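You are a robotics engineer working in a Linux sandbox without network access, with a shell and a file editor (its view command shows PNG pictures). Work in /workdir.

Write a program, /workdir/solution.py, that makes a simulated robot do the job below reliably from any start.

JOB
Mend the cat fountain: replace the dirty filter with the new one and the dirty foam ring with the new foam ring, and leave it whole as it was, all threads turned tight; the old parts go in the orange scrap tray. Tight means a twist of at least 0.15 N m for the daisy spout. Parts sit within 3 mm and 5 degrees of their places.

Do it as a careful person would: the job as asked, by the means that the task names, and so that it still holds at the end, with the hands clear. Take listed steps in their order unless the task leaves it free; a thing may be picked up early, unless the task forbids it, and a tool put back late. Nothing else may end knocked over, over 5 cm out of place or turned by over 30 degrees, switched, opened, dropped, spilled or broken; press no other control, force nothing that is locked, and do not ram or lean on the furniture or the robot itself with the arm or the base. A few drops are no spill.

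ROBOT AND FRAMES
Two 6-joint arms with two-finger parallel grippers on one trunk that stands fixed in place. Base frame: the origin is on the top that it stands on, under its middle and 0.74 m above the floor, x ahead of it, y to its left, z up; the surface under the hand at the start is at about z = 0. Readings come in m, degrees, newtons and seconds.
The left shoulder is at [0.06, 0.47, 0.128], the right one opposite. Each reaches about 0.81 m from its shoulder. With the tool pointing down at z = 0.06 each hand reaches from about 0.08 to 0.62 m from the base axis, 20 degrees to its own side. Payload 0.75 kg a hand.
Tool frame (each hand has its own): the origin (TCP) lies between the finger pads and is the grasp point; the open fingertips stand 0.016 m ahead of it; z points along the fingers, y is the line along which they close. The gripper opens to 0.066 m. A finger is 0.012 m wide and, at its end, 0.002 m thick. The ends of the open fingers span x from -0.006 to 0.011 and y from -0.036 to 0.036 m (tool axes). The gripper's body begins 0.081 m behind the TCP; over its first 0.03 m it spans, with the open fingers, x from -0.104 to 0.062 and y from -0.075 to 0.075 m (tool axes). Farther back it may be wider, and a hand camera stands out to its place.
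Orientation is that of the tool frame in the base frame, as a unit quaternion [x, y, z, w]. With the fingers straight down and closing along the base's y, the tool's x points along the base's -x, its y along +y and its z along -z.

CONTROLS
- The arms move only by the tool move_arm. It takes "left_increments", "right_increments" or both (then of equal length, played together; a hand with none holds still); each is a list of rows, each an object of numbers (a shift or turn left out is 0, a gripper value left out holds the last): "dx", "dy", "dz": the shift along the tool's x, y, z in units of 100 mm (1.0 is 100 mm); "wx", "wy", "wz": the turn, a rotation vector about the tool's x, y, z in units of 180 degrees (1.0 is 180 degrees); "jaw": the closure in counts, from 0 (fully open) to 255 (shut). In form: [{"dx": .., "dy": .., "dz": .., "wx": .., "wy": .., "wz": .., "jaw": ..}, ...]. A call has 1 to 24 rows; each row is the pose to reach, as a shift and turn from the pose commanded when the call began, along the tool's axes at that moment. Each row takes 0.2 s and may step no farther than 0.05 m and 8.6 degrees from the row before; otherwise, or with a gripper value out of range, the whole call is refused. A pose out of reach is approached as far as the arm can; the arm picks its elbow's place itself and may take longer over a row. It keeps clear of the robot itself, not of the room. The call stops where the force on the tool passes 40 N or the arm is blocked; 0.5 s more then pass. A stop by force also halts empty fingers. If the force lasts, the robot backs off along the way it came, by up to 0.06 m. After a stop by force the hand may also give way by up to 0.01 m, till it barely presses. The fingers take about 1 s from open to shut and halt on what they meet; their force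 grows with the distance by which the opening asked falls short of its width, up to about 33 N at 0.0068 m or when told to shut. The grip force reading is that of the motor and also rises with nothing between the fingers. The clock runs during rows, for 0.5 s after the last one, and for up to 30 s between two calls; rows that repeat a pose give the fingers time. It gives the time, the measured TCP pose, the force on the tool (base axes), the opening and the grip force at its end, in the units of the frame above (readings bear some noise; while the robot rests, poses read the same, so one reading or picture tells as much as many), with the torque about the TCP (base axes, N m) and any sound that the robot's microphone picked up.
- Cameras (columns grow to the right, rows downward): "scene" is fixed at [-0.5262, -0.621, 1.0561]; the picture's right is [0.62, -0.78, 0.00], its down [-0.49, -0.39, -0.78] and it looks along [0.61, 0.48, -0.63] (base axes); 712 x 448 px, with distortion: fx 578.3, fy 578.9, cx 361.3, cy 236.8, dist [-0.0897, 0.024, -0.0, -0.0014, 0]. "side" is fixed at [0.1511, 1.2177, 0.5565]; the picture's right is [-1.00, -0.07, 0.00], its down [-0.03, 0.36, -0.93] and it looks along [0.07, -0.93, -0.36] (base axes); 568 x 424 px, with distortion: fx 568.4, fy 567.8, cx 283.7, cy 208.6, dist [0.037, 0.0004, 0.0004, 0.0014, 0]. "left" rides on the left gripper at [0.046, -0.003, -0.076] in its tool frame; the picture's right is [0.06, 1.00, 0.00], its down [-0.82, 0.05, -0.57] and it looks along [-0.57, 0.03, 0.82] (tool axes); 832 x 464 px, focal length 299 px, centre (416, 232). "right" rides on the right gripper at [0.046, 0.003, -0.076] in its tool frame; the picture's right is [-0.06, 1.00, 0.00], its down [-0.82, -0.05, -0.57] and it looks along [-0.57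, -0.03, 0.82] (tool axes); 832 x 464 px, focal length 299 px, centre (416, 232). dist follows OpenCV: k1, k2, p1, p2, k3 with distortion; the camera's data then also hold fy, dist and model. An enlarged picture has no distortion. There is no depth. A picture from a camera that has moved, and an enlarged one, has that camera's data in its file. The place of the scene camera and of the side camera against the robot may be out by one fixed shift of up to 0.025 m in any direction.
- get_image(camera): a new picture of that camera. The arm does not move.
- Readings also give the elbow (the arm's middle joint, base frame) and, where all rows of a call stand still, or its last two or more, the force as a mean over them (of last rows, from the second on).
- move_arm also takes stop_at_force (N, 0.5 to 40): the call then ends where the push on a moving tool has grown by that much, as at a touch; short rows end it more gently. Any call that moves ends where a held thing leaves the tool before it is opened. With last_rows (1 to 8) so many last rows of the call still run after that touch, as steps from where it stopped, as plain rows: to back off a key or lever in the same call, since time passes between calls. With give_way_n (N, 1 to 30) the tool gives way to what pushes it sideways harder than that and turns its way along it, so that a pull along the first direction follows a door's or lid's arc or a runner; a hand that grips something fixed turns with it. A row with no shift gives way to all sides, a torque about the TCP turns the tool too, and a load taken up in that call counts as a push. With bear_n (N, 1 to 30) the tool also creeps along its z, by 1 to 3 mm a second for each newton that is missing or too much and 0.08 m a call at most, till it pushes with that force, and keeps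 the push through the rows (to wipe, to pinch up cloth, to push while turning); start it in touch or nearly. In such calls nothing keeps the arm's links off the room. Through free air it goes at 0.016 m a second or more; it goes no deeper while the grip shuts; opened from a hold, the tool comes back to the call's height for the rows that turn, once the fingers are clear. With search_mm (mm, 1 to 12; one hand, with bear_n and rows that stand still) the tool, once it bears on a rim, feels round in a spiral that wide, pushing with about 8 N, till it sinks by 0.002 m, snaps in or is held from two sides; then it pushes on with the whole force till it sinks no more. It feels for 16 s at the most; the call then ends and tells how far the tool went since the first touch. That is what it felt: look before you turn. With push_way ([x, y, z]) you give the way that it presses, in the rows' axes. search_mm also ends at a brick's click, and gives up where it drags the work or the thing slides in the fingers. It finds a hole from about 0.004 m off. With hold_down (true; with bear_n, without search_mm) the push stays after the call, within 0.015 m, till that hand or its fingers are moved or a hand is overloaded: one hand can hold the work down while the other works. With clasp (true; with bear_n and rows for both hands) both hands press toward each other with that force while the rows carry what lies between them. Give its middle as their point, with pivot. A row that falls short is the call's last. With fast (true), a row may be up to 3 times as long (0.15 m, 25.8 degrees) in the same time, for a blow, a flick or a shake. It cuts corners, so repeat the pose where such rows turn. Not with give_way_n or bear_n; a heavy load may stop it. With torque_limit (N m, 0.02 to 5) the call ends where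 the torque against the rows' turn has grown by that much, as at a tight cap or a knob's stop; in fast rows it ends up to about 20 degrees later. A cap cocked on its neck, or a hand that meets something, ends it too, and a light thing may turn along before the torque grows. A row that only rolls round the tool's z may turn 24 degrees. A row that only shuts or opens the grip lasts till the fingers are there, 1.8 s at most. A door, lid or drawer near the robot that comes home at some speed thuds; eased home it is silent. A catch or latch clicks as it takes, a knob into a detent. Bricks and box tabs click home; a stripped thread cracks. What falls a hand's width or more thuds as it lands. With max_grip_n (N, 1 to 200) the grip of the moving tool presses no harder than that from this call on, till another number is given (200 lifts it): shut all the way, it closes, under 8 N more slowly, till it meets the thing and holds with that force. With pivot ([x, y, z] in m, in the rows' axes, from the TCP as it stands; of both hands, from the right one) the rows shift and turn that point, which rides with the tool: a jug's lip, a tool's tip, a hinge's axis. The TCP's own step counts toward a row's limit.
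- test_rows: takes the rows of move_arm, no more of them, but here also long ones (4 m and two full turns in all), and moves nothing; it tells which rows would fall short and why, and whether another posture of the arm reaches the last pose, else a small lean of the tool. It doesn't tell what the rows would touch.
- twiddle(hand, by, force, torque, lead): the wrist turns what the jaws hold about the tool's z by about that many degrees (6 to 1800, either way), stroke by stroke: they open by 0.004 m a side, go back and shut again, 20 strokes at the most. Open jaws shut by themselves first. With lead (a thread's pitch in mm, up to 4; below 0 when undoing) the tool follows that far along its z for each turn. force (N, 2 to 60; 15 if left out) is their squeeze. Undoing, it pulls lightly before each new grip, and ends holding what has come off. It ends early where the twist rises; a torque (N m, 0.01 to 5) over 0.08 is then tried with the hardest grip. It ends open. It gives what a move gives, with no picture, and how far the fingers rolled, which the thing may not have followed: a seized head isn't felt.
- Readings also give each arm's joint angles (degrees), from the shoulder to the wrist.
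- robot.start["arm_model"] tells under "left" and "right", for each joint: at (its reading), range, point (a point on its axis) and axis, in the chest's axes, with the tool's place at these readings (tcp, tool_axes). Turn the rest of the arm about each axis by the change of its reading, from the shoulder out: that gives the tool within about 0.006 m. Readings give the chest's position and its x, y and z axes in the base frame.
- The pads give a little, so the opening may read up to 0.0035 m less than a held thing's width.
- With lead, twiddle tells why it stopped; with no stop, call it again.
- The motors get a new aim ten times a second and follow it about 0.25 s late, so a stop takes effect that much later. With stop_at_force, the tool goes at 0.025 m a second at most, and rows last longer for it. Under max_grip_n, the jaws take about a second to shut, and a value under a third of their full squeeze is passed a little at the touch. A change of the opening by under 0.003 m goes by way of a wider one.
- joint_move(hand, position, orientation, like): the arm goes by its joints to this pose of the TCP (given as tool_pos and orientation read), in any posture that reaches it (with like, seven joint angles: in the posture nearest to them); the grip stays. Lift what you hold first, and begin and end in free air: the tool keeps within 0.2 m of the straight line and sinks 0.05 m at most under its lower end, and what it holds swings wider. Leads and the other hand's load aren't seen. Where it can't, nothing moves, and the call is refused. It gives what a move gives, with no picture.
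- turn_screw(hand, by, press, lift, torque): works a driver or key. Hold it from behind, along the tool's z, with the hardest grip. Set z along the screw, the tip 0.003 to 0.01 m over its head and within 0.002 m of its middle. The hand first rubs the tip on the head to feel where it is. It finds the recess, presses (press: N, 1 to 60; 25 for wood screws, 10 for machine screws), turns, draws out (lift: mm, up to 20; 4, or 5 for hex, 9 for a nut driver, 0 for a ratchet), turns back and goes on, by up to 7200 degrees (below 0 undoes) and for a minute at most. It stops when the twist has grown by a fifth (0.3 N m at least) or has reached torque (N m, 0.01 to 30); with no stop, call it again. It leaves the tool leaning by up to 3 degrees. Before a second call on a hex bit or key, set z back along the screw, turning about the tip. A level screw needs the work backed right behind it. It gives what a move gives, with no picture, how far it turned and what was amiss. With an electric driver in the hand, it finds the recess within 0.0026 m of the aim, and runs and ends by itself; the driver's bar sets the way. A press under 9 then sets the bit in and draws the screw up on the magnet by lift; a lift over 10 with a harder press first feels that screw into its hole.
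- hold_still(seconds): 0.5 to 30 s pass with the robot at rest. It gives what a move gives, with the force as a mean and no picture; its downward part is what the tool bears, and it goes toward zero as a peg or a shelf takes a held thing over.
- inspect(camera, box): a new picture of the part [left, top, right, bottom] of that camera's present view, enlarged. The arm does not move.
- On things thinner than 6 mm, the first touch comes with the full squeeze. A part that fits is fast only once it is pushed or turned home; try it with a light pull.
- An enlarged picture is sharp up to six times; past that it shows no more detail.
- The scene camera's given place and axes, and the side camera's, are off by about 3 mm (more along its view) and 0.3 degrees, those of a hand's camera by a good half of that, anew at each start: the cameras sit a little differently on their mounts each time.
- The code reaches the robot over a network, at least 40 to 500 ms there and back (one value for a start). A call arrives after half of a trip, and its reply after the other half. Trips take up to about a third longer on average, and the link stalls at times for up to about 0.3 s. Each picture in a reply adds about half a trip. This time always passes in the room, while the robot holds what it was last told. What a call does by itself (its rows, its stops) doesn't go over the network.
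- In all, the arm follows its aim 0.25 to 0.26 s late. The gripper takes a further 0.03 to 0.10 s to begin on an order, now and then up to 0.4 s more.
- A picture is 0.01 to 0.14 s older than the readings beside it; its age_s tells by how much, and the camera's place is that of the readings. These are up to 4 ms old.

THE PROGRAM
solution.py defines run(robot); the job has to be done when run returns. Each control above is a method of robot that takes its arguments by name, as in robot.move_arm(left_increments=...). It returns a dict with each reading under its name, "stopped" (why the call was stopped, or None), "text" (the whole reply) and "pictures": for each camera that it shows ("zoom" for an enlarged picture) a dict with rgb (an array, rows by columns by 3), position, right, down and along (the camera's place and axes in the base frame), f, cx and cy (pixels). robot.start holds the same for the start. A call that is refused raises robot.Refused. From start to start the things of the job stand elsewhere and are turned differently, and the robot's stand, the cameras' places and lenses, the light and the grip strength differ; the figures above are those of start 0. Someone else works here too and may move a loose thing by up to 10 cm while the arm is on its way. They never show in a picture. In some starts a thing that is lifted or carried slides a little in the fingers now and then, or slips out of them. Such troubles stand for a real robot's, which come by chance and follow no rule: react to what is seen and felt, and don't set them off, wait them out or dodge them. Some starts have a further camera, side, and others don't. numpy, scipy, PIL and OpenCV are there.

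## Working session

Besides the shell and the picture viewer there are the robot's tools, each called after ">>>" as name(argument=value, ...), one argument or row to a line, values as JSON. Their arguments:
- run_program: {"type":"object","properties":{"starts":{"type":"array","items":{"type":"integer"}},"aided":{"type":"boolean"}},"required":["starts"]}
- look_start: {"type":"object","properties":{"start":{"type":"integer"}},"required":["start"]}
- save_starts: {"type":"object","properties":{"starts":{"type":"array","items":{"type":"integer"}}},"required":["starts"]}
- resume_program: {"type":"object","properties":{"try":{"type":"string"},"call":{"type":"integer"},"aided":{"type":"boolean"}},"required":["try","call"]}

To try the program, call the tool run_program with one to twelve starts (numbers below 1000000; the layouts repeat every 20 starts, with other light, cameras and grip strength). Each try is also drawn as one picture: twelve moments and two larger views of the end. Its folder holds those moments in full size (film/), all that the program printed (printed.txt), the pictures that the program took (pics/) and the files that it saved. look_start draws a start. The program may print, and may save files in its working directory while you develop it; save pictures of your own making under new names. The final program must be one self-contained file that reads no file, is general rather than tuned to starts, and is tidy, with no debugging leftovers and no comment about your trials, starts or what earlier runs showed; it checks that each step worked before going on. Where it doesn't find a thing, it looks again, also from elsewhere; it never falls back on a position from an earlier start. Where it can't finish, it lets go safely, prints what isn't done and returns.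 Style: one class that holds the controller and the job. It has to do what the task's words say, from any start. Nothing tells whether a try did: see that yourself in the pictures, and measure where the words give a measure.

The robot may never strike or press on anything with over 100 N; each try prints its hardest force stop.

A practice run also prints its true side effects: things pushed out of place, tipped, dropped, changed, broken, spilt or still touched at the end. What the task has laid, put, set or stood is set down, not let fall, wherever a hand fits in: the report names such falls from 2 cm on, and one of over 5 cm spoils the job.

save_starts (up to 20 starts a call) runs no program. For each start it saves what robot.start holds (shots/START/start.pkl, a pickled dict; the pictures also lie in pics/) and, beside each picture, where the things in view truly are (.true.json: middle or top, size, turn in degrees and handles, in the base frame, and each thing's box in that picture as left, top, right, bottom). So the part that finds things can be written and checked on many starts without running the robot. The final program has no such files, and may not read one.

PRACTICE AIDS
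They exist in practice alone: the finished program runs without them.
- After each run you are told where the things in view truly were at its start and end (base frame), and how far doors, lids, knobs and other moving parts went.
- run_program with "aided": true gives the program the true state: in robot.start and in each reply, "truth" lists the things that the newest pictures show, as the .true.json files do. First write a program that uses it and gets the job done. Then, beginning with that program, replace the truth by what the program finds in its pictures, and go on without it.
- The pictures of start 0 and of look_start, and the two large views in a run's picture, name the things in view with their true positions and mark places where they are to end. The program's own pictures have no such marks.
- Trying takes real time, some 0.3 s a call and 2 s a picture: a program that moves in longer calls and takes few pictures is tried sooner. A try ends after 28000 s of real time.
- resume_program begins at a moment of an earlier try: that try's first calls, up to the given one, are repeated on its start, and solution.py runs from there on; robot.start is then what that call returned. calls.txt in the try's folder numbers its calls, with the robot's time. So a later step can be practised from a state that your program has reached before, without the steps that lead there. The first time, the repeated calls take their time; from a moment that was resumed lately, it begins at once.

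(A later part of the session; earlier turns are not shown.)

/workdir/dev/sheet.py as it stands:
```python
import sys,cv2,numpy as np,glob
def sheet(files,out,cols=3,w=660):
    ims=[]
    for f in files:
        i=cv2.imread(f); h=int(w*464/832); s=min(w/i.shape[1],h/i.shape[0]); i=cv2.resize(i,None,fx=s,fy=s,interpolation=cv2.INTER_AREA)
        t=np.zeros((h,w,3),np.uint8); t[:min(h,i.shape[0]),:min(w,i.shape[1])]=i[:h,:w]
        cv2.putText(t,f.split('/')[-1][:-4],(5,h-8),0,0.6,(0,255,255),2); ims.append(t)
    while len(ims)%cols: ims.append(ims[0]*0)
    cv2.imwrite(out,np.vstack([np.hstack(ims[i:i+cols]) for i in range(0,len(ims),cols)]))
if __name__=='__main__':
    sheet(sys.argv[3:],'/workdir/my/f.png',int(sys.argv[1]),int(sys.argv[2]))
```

```bash
cd /workdir; cp solution.py dev/fallback_051.py; cat dev/tail.sh; ls runs/051_start502; tail -3 runs/051_start502/calls.txt | cut -c1-300; cat runs/051_start502/printed.txt; ls runs/051_start502/pics | wc -l
```

```text
#!/bin/bash
# the last N hand pictures of some runs on one sheet
N=$1; shift; cd /workdir; python dev/sheet.py 10 190 $(for r in "$@"; do ls runs/$r/pics/*_{left,right}.png | sort -t/ -k4 -n | tail -n $N; done)
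calls.txt
film
film.png
pics
printed.txt
solution.py
873 1242.0 s move_arm
874 1242.9 s move_arm
875 1246.6 s move_arm
Trying again: the daisy spout does not go on.
The fountain is mended and the old parts are in the tray.
206
```

View /workdir/runs/051_start502/film.png

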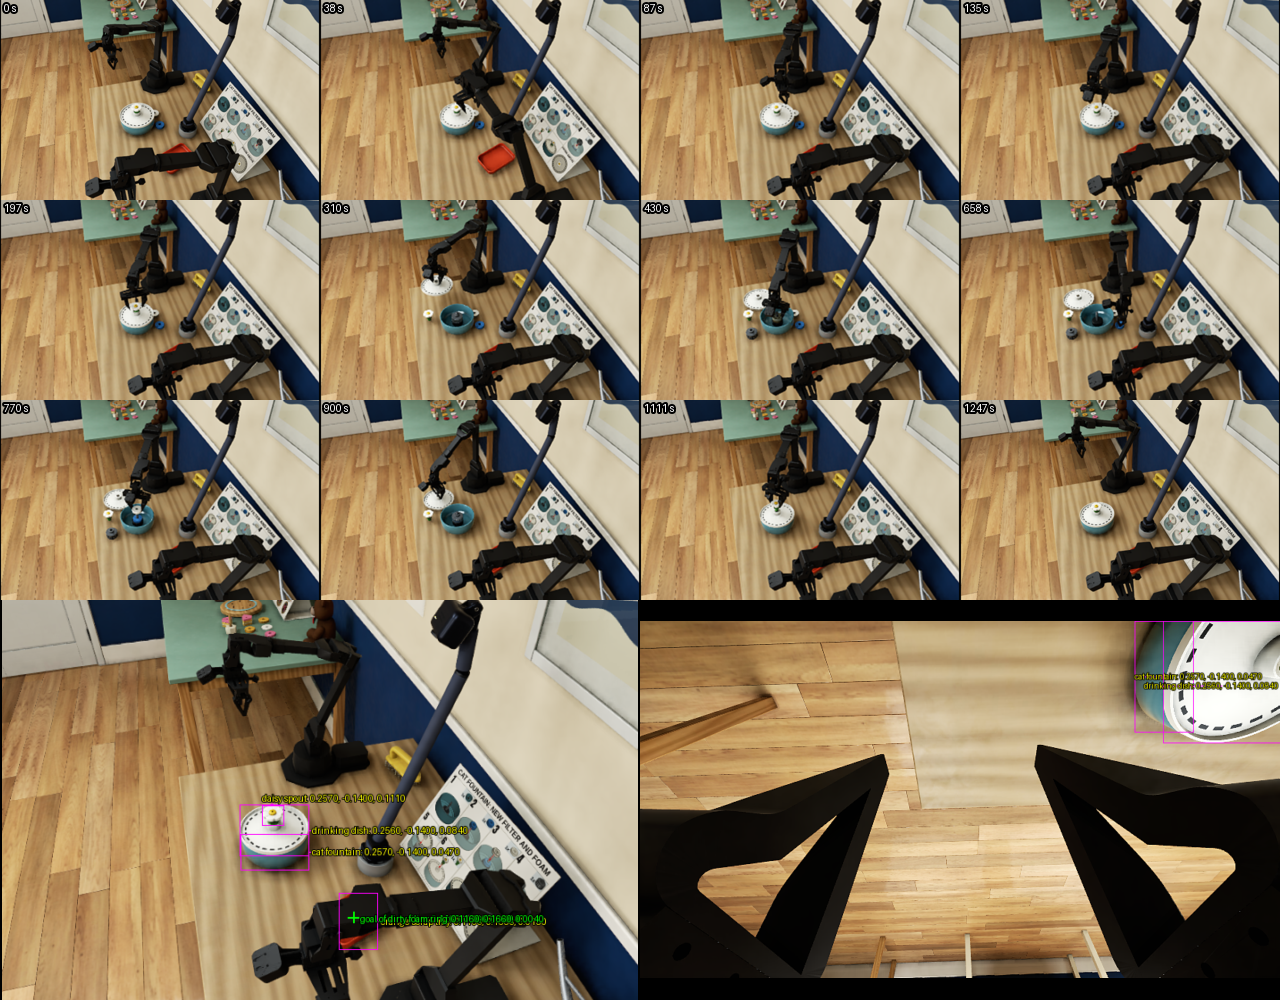

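```bash
cd /workdir; cat dev/sheet.py; python dev/sheet.py 6 300 $(ls runs/051_start502/pics/*_left.png | sort -t/ -k4 -n | tail -n 6); cp my/f.png my/chk502.png; dev/tail.sh 30 051_start500 051_start501 051_start505 051_start509; cp my/f.png my/chk051.png
```

```text
import sys,cv2,numpy as np,glob
def sheet(files,out,cols=3,w=660):
    ims=[]
    for f in files:
        i=cv2.imread(f); h=int(w*464/832); s=min(w/i.shape[1],h/i.shape[0]); i=cv2.resize(i,None,fx=s,fy=s,interpolation=cv2.INTER_AREA)
        t=np.zeros((h,w,3),np.uint8); t[:min(h,i.shape[0]),:min(w,i.shape[1])]=i[:h,:w]
        cv2.putText(t,f.split('/')[-1][:-4],(5,h-8),0,0.6,(0,255,255),2); ims.append(t)
    while len(ims)%cols: ims.append(ims[0]*0)
    cv2.imwrite(out,np.vstack([np.hstack(ims[i:i+cols]) for i in range(0,len(ims),cols)]))
if __name__=='__main__':
    sheet(sys.argv[3:],'/workdir/my/f.png',int(sys.argv[1]),int(sys.argv[2]))
```

View /workdir/my/chk502.png

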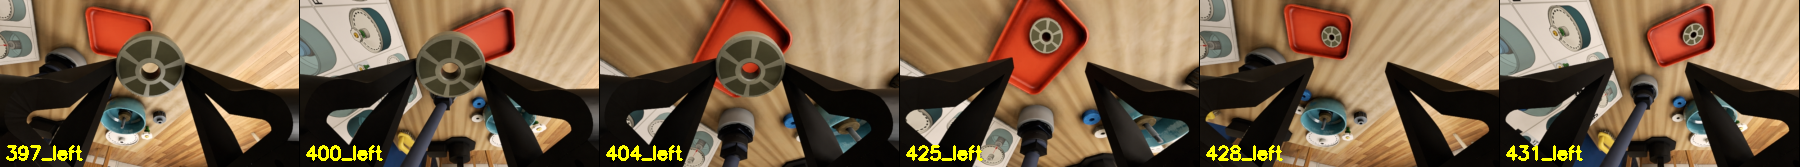

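View /workdir/my/chk051.png

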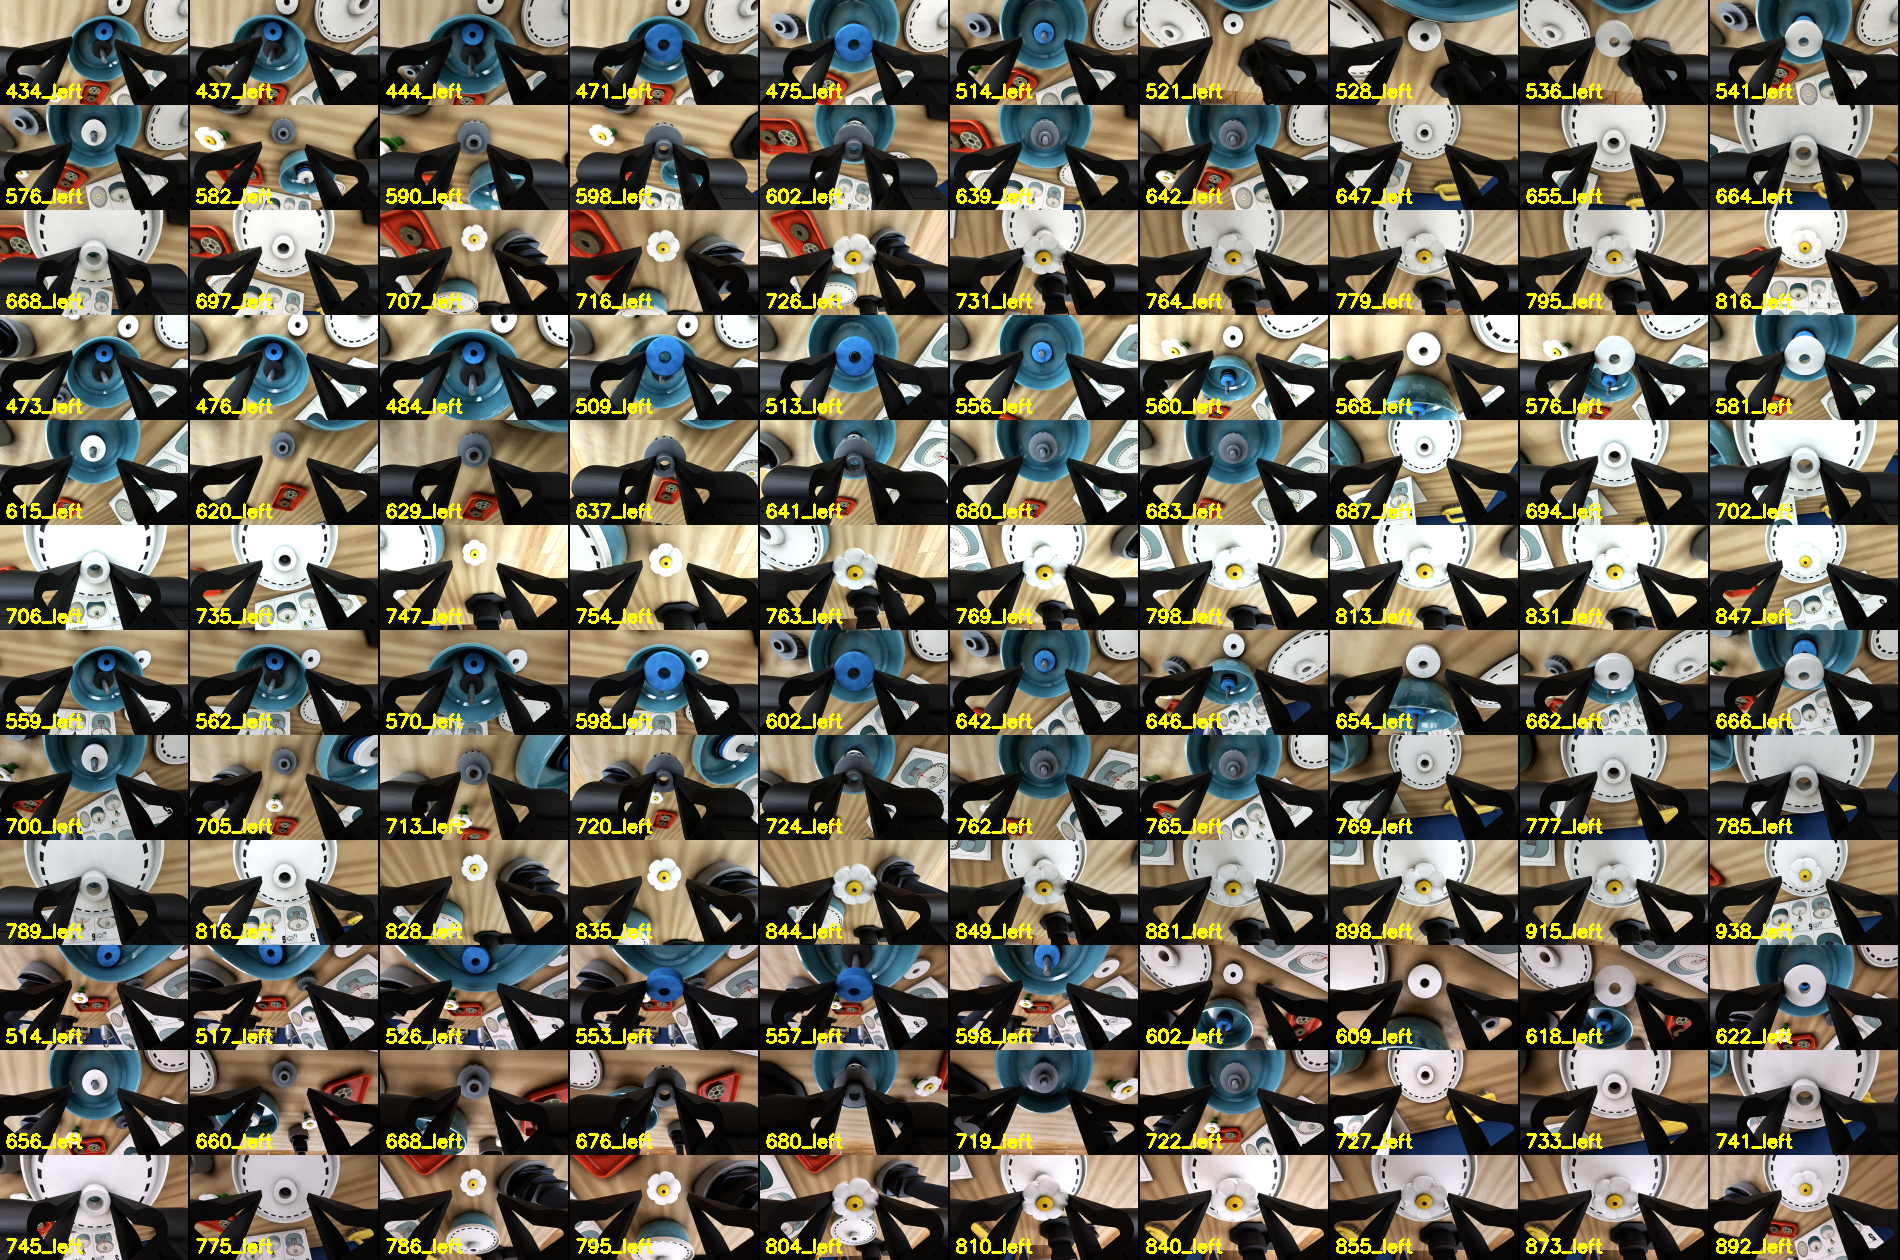

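```bash
cd /workdir; python dev/sheet.py 6 300 $(ls runs/051_start502/pics/*_right.png | sort -t/ -k4 -n | awk -F/ '{split($4,a,"_"); if (a[1]+0>431) print}' | head -n 18); cp my/f.png my/chk502b.png
```

```text
(no output)
```

View /workdir/my/chk502b.png

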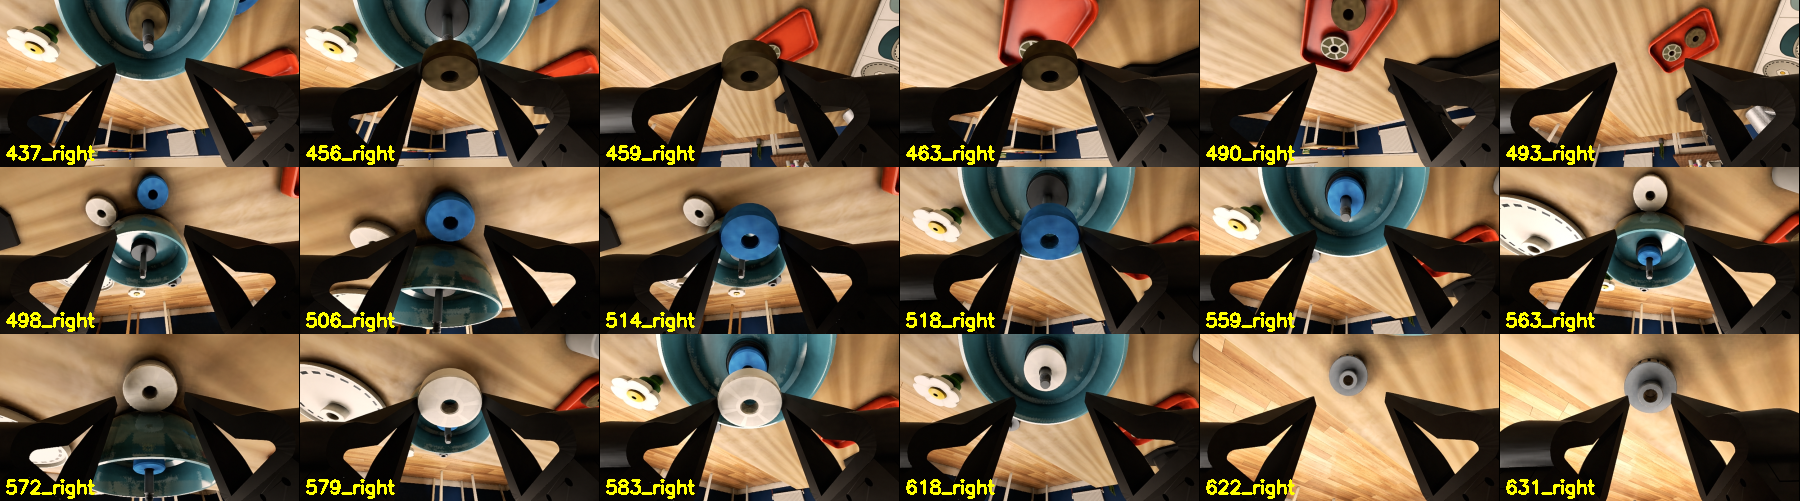

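>>> run_program(
  starts=[512,513,514,515,516,517,518,519,520,521,522,523],
)

```text
start 512: the program ran to its end; ended at 1227 s after 895 calls; force stops 0; side effects: none; picture: runs/052_start512/film.png
truly, at the start (base frame, m): cat fountain middle [0.309, 0.245, 0.047], turned -52.0 degrees; new filter middle [0.25, 0.352, 0.007], turned -96.0 degrees; drinking dish middle [0.309, 0.245, 0.084], turned -52.0 degrees; daisy spout middle [0.309, 0.245, 0.111], turned -52.0 degrees; orange scrap tray top [0.31, -0.21, 0.004], turned -90.0 degrees; watering can middle [0.69, -0.41, 0.106], turned -90.0 degrees; orange scrap tray middle [0.31, -0.21, 0.013], turned -90.0 degrees; leaflet middle [0.602, 0.185, 0.133], turned -96.0 degrees
truly, at the end (base frame, m): cat fountain middle [0.312, 0.244, 0.047], turned -53.0 degrees; new filter middle [0.312, 0.244, 0.055], turned -76.0 degrees; drinking dish middle [0.312, 0.244, 0.084], turned -53.0 degrees; daisy spout middle [0.312, 0.244, 0.111], turned 159.0 degrees; dirty filter middle [0.319, -0.177, 0.011], turned -54.0 degrees; dirty foam ring middle [0.315, -0.247, 0.013], turned -63.0 degrees; orange scrap tray top [0.313, -0.209, 0.004], turned -91.0 degrees; orange scrap tray middle [0.313, -0.209, 0.013], turned -91.0 degrees
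The fountain is mended and the old parts are in the tray.

start 513: the program ran to its end; ended at 1043 s after 821 calls; force stops 0; side effects: none; picture: runs/052_start513/film.png
truly, at the start (base frame, m): cat fountain middle [0.084, 0.247, 0.047], turned -83.0 degrees; new foam ring middle [0.282, 0.007, 0.009], turned -7.0 degrees; new filter middle [0.134, 0.297, 0.015], turned -58.0 degrees; drinking dish middle [0.084, 0.247, 0.084], turned -83.0 degrees; daisy spout middle [0.084, 0.247, 0.111], turned -83.0 degrees; orange scrap tray top [0.228, -0.109, 0.004], turned -117.0 degrees; watering can middle [0.54, -0.51, 0.106], turned -90.0 degrees; small scrubbing brush middle [0.529, 0.453, 0.042], turned -75.0 degrees; orange scrap tray middle [0.228, -0.109, 0.013], turned -117.0 degrees
truly, at the end (base frame, m): cat fountain middle [0.084, 0.248, 0.047], turned -83.0 degrees; new foam ring middle [0.083, 0.248, 0.039], turned 54.0 degrees; new filter middle [0.084, 0.248, 0.055], turned 19.0 degrees; drinking dish middle [0.084, 0.248, 0.084], turned -82.0 degrees; daisy spout middle [0.084, 0.248, 0.111], turned 127.0 degrees; dirty filter middle [0.244, -0.083, 0.011], turned -137.0 degrees; dirty foam ring middle [0.214, -0.142, 0.013], turned 147.0 degrees; orange scrap tray top [0.228, -0.109, 0.004], turned -117.0 degrees; watering can middle [0.54, -0.51, 0.106], turned -90.0 degrees; small scrubbing brush middle [0.529, 0.453, 0.042], turned -75.0 degrees
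The fountain is mended and the old parts are in the tray.

start 514: the program ran to its end; ended at 1254 s after 804 calls; force stops 0; side effects: none; picture: runs/052_start514/film.png
truly, at the start (base frame, m): cat fountain middle [0.416, 0.06, 0.047], turned -107.0 degrees; new foam ring middle [0.287, 0.198, 0.009], turned -91.0 degrees; new filter middle [0.288, 0.298, 0.007], turned -91.0 degrees; drinking dish middle [0.416, 0.06, 0.084], turned -107.0 degrees; daisy spout middle [0.416, 0.06, 0.111], turned -107.0 degrees; orange scrap tray top [0.31, -0.26, 0.004], turned -90.0 degrees; orange scrap tray middle [0.31, -0.26, 0.013], turned -90.0 degrees; leaflet middle [0.653, 0.101, 0.133], turned -90.0 degrees
truly, at the end (base frame, m): cat fountain middle [0.39, 0.066, 0.047], turned -108.0 degrees; new foam ring middle [0.391, 0.066, 0.039], turned -59.0 degrees; new filter middle [0.391, 0.066, 0.055], turned -110.0 degrees; drinking dish middle [0.39, 0.067, 0.084], turned -107.0 degrees; daisy spout middle [0.39, 0.066, 0.111], turned 90.0 degrees; dirty filter middle [0.31, -0.224, 0.011], turned 124.0 degrees; dirty foam ring middle [0.311, -0.294, 0.013], turned -69.0 degrees; orange scrap tray top [0.306, -0.262, 0.004], turned -90.0 degrees; orange scrap tray middle [0.306, -0.262, 0.013], turned -90.0 degrees
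The fountain is mended and the old parts are in the tray.

start 515: the program ran to its end; ended at 1174 s after 845 calls; force stops 0; side effects: none; picture: runs/052_start515/film.png
truly, at the start (base frame, m): cat fountain middle [0.273, 0.138, 0.047], turned -143.0 degrees; new foam ring middle [0.307, 0.266, 0.009], turned -99.0 degrees; new filter middle [0.323, 0.364, 0.007], turned -99.0 degrees; drinking dish middle [0.273, 0.138, 0.084], turned -143.0 degrees; daisy spout middle [0.273, 0.138, 0.111], turned -143.0 degrees; orange scrap tray top [0.26, -0.21, 0.004], turned -90.0 degrees; orange scrap tray middle [0.26, -0.21, 0.013], turned -90.0 degrees; small scrubbing brush middle [0.629, 0.553, 0.042], turned -75.0 degrees; leaflet middle [0.593, 0.011, 0.133], turned -81.0 degrees
truly, at the end (base frame, m): cat fountain middle [0.269, 0.139, 0.047], turned -140.0 degrees; new foam ring middle [0.269, 0.139, 0.039], turned 150.0 degrees; new filter middle [0.269, 0.139, 0.055], turned 174.0 degrees; drinking dish middle [0.269, 0.138, 0.084], turned -137.0 degrees; daisy spout middle [0.269, 0.139, 0.111], turned 64.0 degrees; dirty filter middle [0.265, -0.173, 0.011], turned 82.0 degrees; dirty foam ring middle [0.262, -0.244, 0.013], turned -156.0 degrees; orange scrap tray top [0.26, -0.21, 0.004], turned -90.0 degrees; orange scrap tray middle [0.26, -0.21, 0.013], turned -90.0 degrees; watering can middle [0.64, -0.41, 0.106], turned -90.0 degrees
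The fountain is mended and the old parts are in the tray.

start 516: the program ran to its end; ended at 881 s after 628 calls; force stops 0; side effects: none; picture: runs/052_start516/film.png
truly, at the start (base frame, m): cat fountain middle [0.246, 0.187, 0.047], turned -56.0 degrees; new foam ring middle [0.196, 0.114, 0.017], turned -79.0 degrees; drinking dish middle [0.246, 0.187, 0.084], turned -56.0 degrees; daisy spout middle [0.246, 0.187, 0.111], turned -56.0 degrees; orange scrap tray top [0.246, -0.102, 0.004], turned 119.0 degrees; watering can middle [0.59, -0.56, 0.106], turned -90.0 degrees; leaflet middle [0.516, -0.134, 0.133], turned -95.0 degrees; small scrubbing brush middle [0.579, 0.403, 0.042], turned -75.0 degrees; orange scrap tray middle [0.246, -0.102, 0.013], turned 119.0 degrees
truly, at the end (base frame, m): cat fountain middle [0.242, 0.191, 0.047], turned -46.0 degrees; new foam ring middle [0.206, 0.109, 0.017], turned -68.0 degrees; new filter middle [0.318, 0.032, 0.007], turned -148.0 degrees; filter cage middle [0.418, 0.209, 0.022], turned -45.0 degrees; drinking dish middle [0.379, 0.388, 0.02], turned -45.0 degrees; daisy spout middle [0.08, 0.12, 0.03], turned 151.0 degrees; dirty filter middle [0.232, -0.076, 0.011], turned -71.0 degrees; dirty foam ring middle [0.26, -0.136, 0.013], turned -82.0 degrees; orange scrap tray top [0.246, -0.103, 0.004], turned 119.0 degrees; watering can middle [0.59, -0.56, 0.106], turned -90.0 degrees; small scrubbing brush middle [0.579, 0.403, 0.042], turned -75.0 degrees
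Trying again: the new foam ring is stuck fast on the bowl's wall.
Trying again: the new foam ring is stuck fast on the bowl's wall.
Trying again: the new foam ring is stuck fast on the bowl's wall.
Trying again: the new foam ring is stuck fast on the bowl's wall.
Trying again: the new foam ring is stuck fast on the bowl's wall.
Trying again: the new foam ring is stuck fast on the bowl's wall.
Trying again: the new foam ring is stuck fast on the bowl's wall.
Giving up: the new foam ring is stuck fast on the bowl's wall. Not done: put on the new foam ring, put on the new filter, put on the cage, put on the drinking dish, put on the daisy spout.

start 517: the program ran to its end; ended at 1251 s after 980 calls; force stops 0; side effects: none; picture: runs/052_start517/film.png
truly, at the start (base frame, m): cat fountain middle [0.29, 0.15, 0.047], turned -26.0 degrees; new filter middle [0.223, 0.208, 0.015], turned -87.0 degrees; drinking dish middle [0.29, 0.15, 0.084], turned -26.0 degrees; daisy spout middle [0.29, 0.15, 0.111], turned -26.0 degrees; orange scrap tray top [0.26, -0.26, 0.004], turned -90.0 degrees; watering can middle [0.64, -0.46, 0.106], turned -90.0 degrees; orange scrap tray middle [0.26, -0.26, 0.013], turned -90.0 degrees; leaflet middle [0.612, 0.037, 0.133], turned -89.0 degrees
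truly, at the end (base frame, m): cat fountain middle [0.288, 0.153, 0.047], turned -25.0 degrees; new filter middle [0.289, 0.153, 0.055], turned -79.0 degrees; drinking dish middle [0.288, 0.153, 0.084], turned -25.0 degrees; daisy spout middle [0.288, 0.153, 0.111], turned -158.0 degrees; dirty filter middle [0.264, -0.223, 0.011], turned 6.0 degrees; dirty foam ring middle [0.261, -0.288, 0.013], turned 6.0 degrees; orange scrap tray top [0.263, -0.258, 0.004], turned -90.0 degrees; orange scrap tray middle [0.263, -0.258, 0.013], turned -90.0 degrees; watering can middle [0.64, -0.46, 0.106], turned -90.0 degrees; small scrubbing brush middle [0.629, 0.503, 0.042], turned -75.0 degrees
The fountain is mended and the old parts are in the tray.

start 518: the program ran to its end; ended at 1341 s after 917 calls; force stops 0; side effects: none; picture: runs/052_start518/film.png
truly, at the start (base frame, m): cat fountain middle [0.181, 0.192, 0.047], turned -132.0 degrees; new foam ring middle [0.269, 0.344, 0.009], turned -82.0 degrees; new filter middle [0.254, 0.443, 0.007], turned -82.0 degrees; drinking dish middle [0.181, 0.192, 0.084], turned -132.0 degrees; daisy spout middle [0.181, 0.192, 0.111], turned -132.0 degrees; orange scrap tray top [0.31, -0.16, 0.004], turned -90.0 degrees; watering can middle [0.69, -0.36, 0.106], turned -90.0 degrees; leaflet middle [0.566, 0.197, 0.133], turned -111.0 degrees; orange scrap tray middle [0.31, -0.16, 0.013], turned -90.0 degrees; small scrubbing brush middle [0.679, 0.603, 0.042], turned -75.0 degrees
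truly, at the end (base frame, m): cat fountain middle [0.18, 0.192, 0.047], turned -131.0 degrees; new foam ring middle [0.181, 0.192, 0.039], turned -85.0 degrees; new filter middle [0.181, 0.192, 0.055], turned 169.0 degrees; drinking dish middle [0.18, 0.192, 0.084], turned -131.0 degrees; daisy spout middle [0.18, 0.192, 0.111], turned 81.0 degrees; dirty filter middle [0.313, -0.124, 0.011], turned 110.0 degrees; dirty foam ring middle [0.313, -0.194, 0.013], turned -105.0 degrees; orange scrap tray top [0.31, -0.16, 0.004], turned -90.0 degrees; orange scrap tray middle [0.31, -0.16, 0.013], turned -90.0 degrees; leaflet middle [0.566, 0.197, 0.133], turned -111.0 degrees
The fountain is mended and the old parts are in the tray.

start 519: the program ran to its end; ended at 1098 s after 830 calls; force stops 0; side effects: none; picture: runs/052_start519/film.png
truly, at the start (base frame, m): cat fountain middle [0.197, -0.046, 0.047], turned -110.0 degrees; new foam ring middle [0.298, 0.17, 0.009], turned -101.0 degrees; new filter middle [0.318, 0.268, 0.007], turned -101.0 degrees; drinking dish middle [0.197, -0.046, 0.084], turned -110.0 degrees; daisy spout middle [0.197, -0.046, 0.111], turned -110.0 degrees; orange scrap tray top [0.26, -0.31, 0.004], turned -90.0 degrees; leaflet middle [0.525, 0.069, 0.133], turned -78.0 degrees; orange scrap tray middle [0.26, -0.31, 0.013], turned -90.0 degrees
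truly, at the end (base frame, m): cat fountain middle [0.202, -0.051, 0.047], turned -106.0 degrees; new foam ring middle [0.202, -0.051, 0.039], turned -27.0 degrees; new filter middle [0.201, -0.051, 0.055], turned 0.0 degrees; filter cage middle [0.201, -0.052, 0.057], turned -117.0 degrees; drinking dish middle [0.201, -0.051, 0.084], turned -103.0 degrees; daisy spout middle [0.202, -0.051, 0.111], turned 97.0 degrees; dirty filter middle [0.259, -0.275, 0.011], turned -76.0 degrees; dirty foam ring middle [0.265, -0.342, 0.013], turned -86.0 degrees; orange scrap tray top [0.26, -0.31, 0.004], turned -90.0 degrees; orange scrap tray middle [0.26, -0.31, 0.013], turned -90.0 degrees; watering can middle [0.64, -0.51, 0.106], turned -90.0 degrees; small scrubbing brush middle [0.629, 0.453, 0.042], turned -75.0 degrees
Trying again: the cage has left the right hand.
The fountain is mended and the old parts are in the tray.

start 520: the program ran to its end; ended at 1166 s after 788 calls; force stops 0; side effects: none; picture: runs/052_start520/film.png
truly, at the start (base frame, m): cat fountain middle [0.22, 0.212, 0.047], turned -108.0 degrees; new filter middle [0.217, 0.347, 0.007], turned -94.0 degrees; drinking dish middle [0.22, 0.212, 0.084], turned -108.0 degrees; daisy spout middle [0.22, 0.212, 0.111], turned -108.0 degrees; orange scrap tray top [0.279, -0.038, 0.004], turned 95.0 degrees; watering can middle [0.64, -0.41, 0.106], turned -90.0 degrees; small scrubbing brush middle [0.629, 0.553, 0.042], turned -75.0 degrees; leaflet middle [0.535, 0.13, 0.133], turned -108.0 degrees
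truly, at the end (base frame, m): cat fountain middle [0.224, 0.211, 0.047], turned -107.0 degrees; new filter middle [0.224, 0.21, 0.055], turned -66.0 degrees; drinking dish middle [0.223, 0.21, 0.084], turned -111.0 degrees; daisy spout middle [0.224, 0.21, 0.111], turned 116.0 degrees; dirty filter middle [0.276, -0.004, 0.011], turned -165.0 degrees; dirty foam ring middle [0.282, -0.07, 0.013], turned -126.0 degrees; orange scrap tray top [0.279, -0.038, 0.004], turned 95.0 degrees; watering can middle [0.64, -0.41, 0.106], turned -90.0 degrees; small scrubbing brush middle [0.629, 0.553, 0.042], turned -75.0 degrees
The fountain is mended and the old parts are in the tray.

start 521: the program ran to its end; ended at 1235 s after 849 calls; force stops 0; side effects: none; picture: runs/052_start521/film.png
truly, at the start (base frame, m): cat fountain middle [0.243, 0.106, 0.047], turned -42.0 degrees; new filter middle [0.208, 0.252, 0.007], turned -87.0 degrees; drinking dish middle [0.243, 0.106, 0.084], turned -42.0 degrees; daisy spout middle [0.243, 0.106, 0.111], turned -42.0 degrees; orange scrap tray top [0.31, -0.26, 0.004], turned -90.0 degrees; leaflet middle [0.541, 0.133, 0.133], turned -80.0 degrees; orange scrap tray middle [0.31, -0.26, 0.013], turned -90.0 degrees
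truly, at the end (base frame, m): cat fountain middle [0.248, 0.106, 0.047], turned -45.0 degrees; new filter middle [0.248, 0.105, 0.055], turned -50.0 degrees; drinking dish middle [0.248, 0.106, 0.084], turned -45.0 degrees; daisy spout middle [0.248, 0.106, 0.111], turned 179.0 degrees; dirty filter middle [0.313, -0.222, 0.011], turned -72.0 degrees; dirty foam ring middle [0.309, -0.292, 0.013], turned -31.0 degrees; orange scrap tray top [0.31, -0.26, 0.004], turned -90.0 degrees; orange scrap tray middle [0.31, -0.26, 0.013], turned -90.0 degrees; watering can middle [0.69, -0.46, 0.106], turned -90.0 degrees
Trying again: the daisy spout does not go on.
The fountain is mended and the old parts are in the tray.

start 522: the program ran to its end; ended at 1170 s after 761 calls; force stops 0; side effects: none; picture: runs/052_start522/film.png
truly, at the start (base frame, m): cat fountain middle [0.257, -0.133, 0.047], turned 51.0 degrees; new foam ring middle [0.139, -0.084, 0.009], turned 96.0 degrees; new filter middle [0.146, -0.185, 0.007], turned 96.0 degrees; drinking dish middle [0.257, -0.133, 0.084], turned 51.0 degrees; daisy spout middle [0.257, -0.133, 0.111], turned 51.0 degrees; orange scrap tray top [0.119, 0.163, 0.004], turned -160.0 degrees
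truly, at the end (base frame, m): cat fountain middle [0.257, -0.128, 0.047], turned 54.0 degrees; new foam ring middle [0.257, -0.127, 0.039], turned -174.0 degrees; new filter middle [0.257, -0.128, 0.055], turned 127.0 degrees; drinking dish middle [0.256, -0.128, 0.084], turned 54.0 degrees; daisy spout middle [0.257, -0.128, 0.111], turned -83.0 degrees; dirty filter middle [0.15, 0.167, 0.011], turned 100.0 degrees; dirty foam ring middle [0.083, 0.147, 0.013], turned -35.0 degrees; orange scrap tray top [0.119, 0.163, 0.004], turned -160.0 degrees; orange scrap tray middle [0.119, 0.163, 0.013], turned -160.0 degrees
The fountain is mended and the old parts are in the tray.

start 523: the program ran to its end; ended at 1373 s after 877 calls; force stops 0; side effects: none; picture: runs/052_start523/film.png
truly, at the start (base frame, m): cat fountain middle [0.238, 0.094, 0.047], turned -87.0 degrees; new foam ring middle [0.075, 0.19, 0.009], turned -86.0 degrees; new filter middle [0.068, 0.29, 0.007], turned -86.0 degrees; drinking dish middle [0.238, 0.094, 0.084], turned -87.0 degrees; daisy spout middle [0.238, 0.094, 0.111], turned -87.0 degrees; orange scrap tray top [0.21, -0.26, 0.004], turned -90.0 degrees; leaflet middle [0.54, 0.017, 0.133], turned -102.0 degrees; orange scrap tray middle [0.21, -0.26, 0.013], turned -90.0 degrees
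truly, at the end (base frame, m): cat fountain middle [0.144, 0.015, 0.047], turned -112.0 degrees; new foam ring middle [0.144, 0.015, 0.039], turned -106.0 degrees; new filter middle [0.144, 0.015, 0.055], turned -106.0 degrees; drinking dish middle [0.144, 0.015, 0.084], turned -110.0 degrees; daisy spout middle [0.144, 0.015, 0.111], turned -63.0 degrees; dirty filter middle [0.215, -0.229, 0.011], turned -133.0 degrees; dirty foam ring middle [0.219, -0.296, 0.013], turned -105.0 degrees; orange scrap tray top [0.214, -0.261, 0.004], turned -90.0 degrees; orange scrap tray middle [0.214, -0.261, 0.013], turned -90.0 degrees; watering can middle [0.59, -0.46, 0.106], turned -90.0 degrees; small scrubbing brush middle [0.579, 0.503, 0.042], turned -75.0 degrees
Trying again: the fingers missed the daisy spout.
The fountain is mended and the old parts are in the tray.
```

View /workdir/runs/052_start523/film.png

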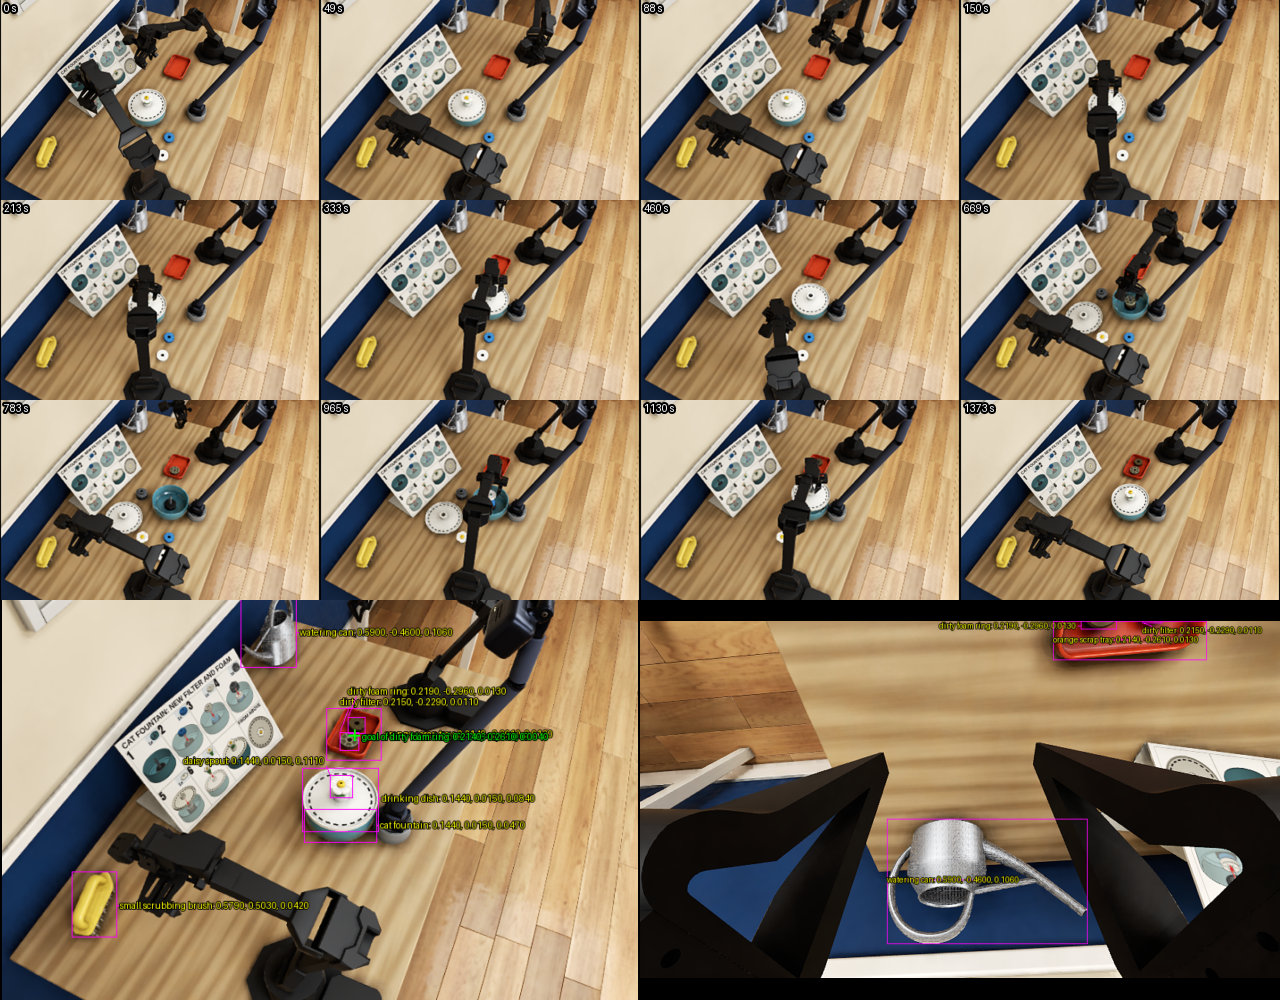

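```bash
cd /workdir; ls runs/052_start523/pics/*.png | sort -t/ -k4 -n | awk -F/ '{printf "%s ", $4}'; echo; sed -n 85,135p runs/052_start523/calls.txt | tr '\n' ';'; python dev/sheet.py 6 300 $(ls runs/052_start523/pics/*_{left,right}.png | sort -t/ -k4 -n | awk -F/ '{split($4,a,"_"); if (a[1]+0>68) print}' | head -n 24); cp my/f.png my/chk523.png
```

```text
000_left.png 000_right.png 000_scene.png 000_side.png 007_left.png 009_left.png 012_left.png 014_left.png 018_right.png 021_right.png 023_right.png 026_right.png 031_right.png 035_right.png 040_right.png 044_right.png 048_right.png 051_right.png 055_right.png 059_right.png 062_right.png 069_left.png 073_left.png 076_left.png 080_left.png 084_left.png 087_left.png 091_left.png 094_left.png 098_left.png 103_left.png 119_left.png 136_left.png 150_left.png 164_left.png 179_left.png 185_left.png 200_left.png 215_left.png 232_left.png 248_left.png 258_left.png 262_left.png 265_left.png 290_left.png 297_left.png 316_left.png 319_left.png 340_left.png 345_left.png 365_left.png 369_left.png 391_left.png 395_left.png 399_left.png 403_left.png 407_left.png 410_left.png 412_left.png 419_right.png 428_right.png 449_right.png 452_right.png 455_right.png 458_right.png 479_right.png 482_right.png 485_right.png 492_right.png 511_right.png 514_right.png 518_right.png 522_right.png 542_right.png 545_right.png 549_right.png 555_left.png 563_left.png 571_left.png 581_left.png 622_left.png 627_left.png 633_left.png 641_left.png 650_left.png 688_left.png 692_left.png 699_left.png 707_left.png 712_left.png 751_left.png 754_left.png 758_left.png 763_left.png 772_left.png 777_left.png 806_left.png 810_left.png 816_left.png 825_left.png 851_left.png 885_left.png 899_left.png 916_left.png 936_left.png 
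85 150.2 s move_arm;86 152.7 s move_arm;87 155.2 s move_arm;88 156.4 s move_arm;89 157.7 s move_arm;90 158.9 s move_arm;91 160.2 s move_arm;92 161.2 s move_arm;93 162.3 s move_arm;94 165.0 s move_arm;95 166.3 s hold_still;96 166.7 s get_image;97 169.4 s move_arm;98 171.4 s move_arm;99 172.4 s move_arm;100 174.3 s move_arm;101 175.3 s move_arm;102 180.4 s move_arm;103 184.9 s move_arm;104 186.3 s move_arm;105 187.4 s move_arm;106 189.9 s move_arm;107 192.5 s move_arm;108 193.5 s move_arm;109 194.9 s hold_still;110 195.2 s get_image;111 197.9 s move_arm;112 199.9 s move_arm;113 201.0 s move_arm;114 206.0 s move_arm;115 211.1 s move_arm;116 212.5 s move_arm;117 213.6 s move_arm;118 216.0 s move_arm;119 218.5 s move_arm;120 219.6 s move_arm;121 220.9 s hold_still;122 221.2 s get_image;123 223.9 s move_arm;124 225.9 s move_arm;125 226.9 s move_arm;126 232.0 s move_arm;127 237.3 s move_arm;128 238.7 s move_arm;129 239.8 s move_arm;130 242.2 s move_arm;131 244.7 s move_arm;132 245.7 s move_arm;133 247.1 s hold_still;134 247.5 s get_image;135 251.2 s move_arm;
```

View /workdir/my/chk523.png

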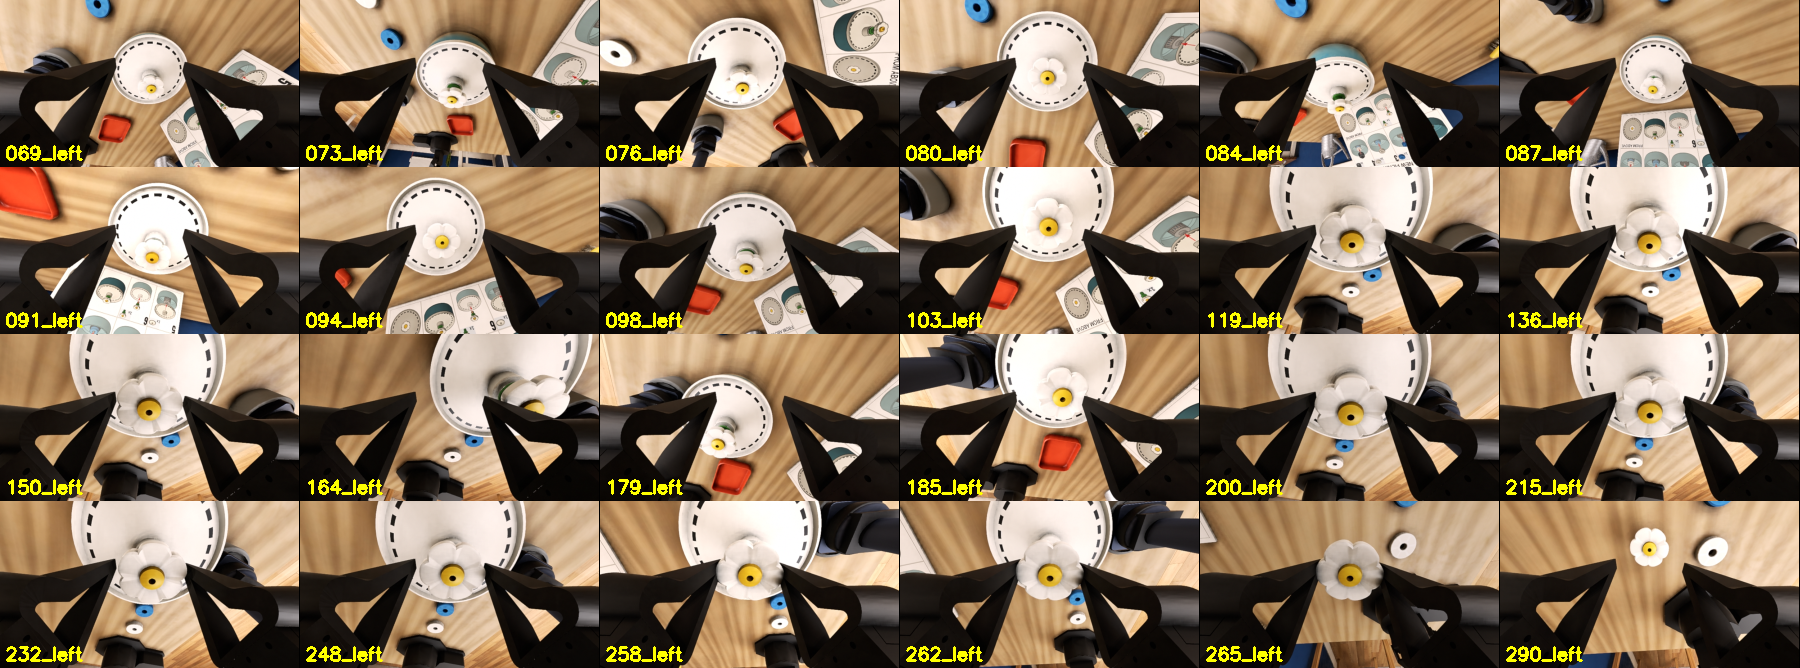

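```bash
cd /workdir; cat > solution.py <<'EOF'
import numpy as np
def run(robot):
    s = robot.start
    for k in ("time_s", "left_tool_pos", "left_ft_force", "left_moment", "left_finger_gap", "left_gripper_force", "left_joint angles", "stopped"):
        print(k, s.get(k))
    r = robot.get_image(camera="left")
    t = r.get("truth")
    print(str(t)[:900])
EOF
```

```text
(no output)
```

>>> resume_program(
  try="052_start523",
  call=129,
  aided=true,
)

```text
start 523: the program ran to its end; ended at 240 s after 1 calls; force stops 0; side effects: fount daisy is still touched; picture: runs/053_start523/film.png
truly, at the start (base frame, m): cat fountain middle [0.238, 0.094, 0.047], turned -87.0 degrees; new foam ring middle [0.075, 0.19, 0.009], turned -86.0 degrees; new filter middle [0.068, 0.29, 0.007], turned -86.0 degrees; drinking dish middle [0.238, 0.094, 0.084], turned -87.0 degrees; daisy spout middle [0.238, 0.094, 0.111], turned -87.0 degrees; orange scrap tray top [0.21, -0.26, 0.004], turned -90.0 degrees; leaflet middle [0.54, 0.017, 0.133], turned -102.0 degrees; orange scrap tray middle [0.21, -0.26, 0.013], turned -90.0 degrees
truly, at the end (base frame, m): cat fountain middle [0.232, 0.095, 0.047], turned -87.0 degrees; new foam ring middle [0.075, 0.19, 0.009], turned -86.0 degrees; new filter middle [0.068, 0.29, 0.007], turned -86.0 degrees; drinking dish middle [0.232, 0.095, 0.084], turned -87.0 degrees; daisy spout middle [0.232, 0.095, 0.12], turned 178.0 degrees; orange scrap tray top [0.21, -0.26, 0.004], turned -90.0 degrees; leaflet middle [0.54, 0.017, 0.133], turned -102.0 degrees; orange scrap tray middle [0.21, -0.26, 0.013], turned -90.0 degrees; watering can middle [0.59, -0.46, 0.106], turned -90.0 degrees
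time_s 239.8
left_tool_pos [0.2321, 0.0915, 0.1417]
left_ft_force [-2.9, 1.9, -7.1]
left_moment [-0.16, -0.38, -0.01]
left_finger_gap 0.066
left_gripper_force 0.1
left_joint angles [64.4, 11.7, 0.0, 91.6, 2.5, 75.4, 164.9]
stopped None
[{'name': 'cat fountain', 'centre': [0.232, 0.095, 0.047], 'size': [0.192, 0.192, 0.094], 'yaw': -87.0, 'tilt': 0, 'foot_top_z': [0.0, 0.094]}, {'name': 'new foam ring', 'centre': [0.075, 0.19, 0.009], 'size': [0.052, 0.052, 0.018], 'yaw': -86.0, 'tilt': 0, 'foot_top_z': [0.0, 0.018]}, {'name': 'new filter', 'centre': [0.068, 0.29, 0.007], 'size': [0.056, 0.056, 0.014], 'yaw': -86.0, 'tilt': 0, 'foot_top_z': [0.0, 0.014]}, {'name': 'drinking dish', 'centre': [0.232, 0.095, 0.084], 'size': [0.193, 0.193, 0.04], 'yaw': -87.0, 'tilt': 0, 'foot_top_z': [0.064, 0.104]}, {'name': 'daisy spout', 'centre': [0.232, 0.095, 0.12], 'size': [0.056, 0.056, 0.059], 'yaw': 178.0, 'tilt': 0, 'foot_top_z': [0.09, 0.149]}, {'name': 'orange scrap tray', 'top': [0.21, -0.26, 0.004], 'size': [0.158, 0.108], 'yaw': -90.0}, {'name': 'leaflet', 'centre': [0.54, 0.017, 0.133], 'size': [0.42, 0.193, 0.265], 'yaw':
```

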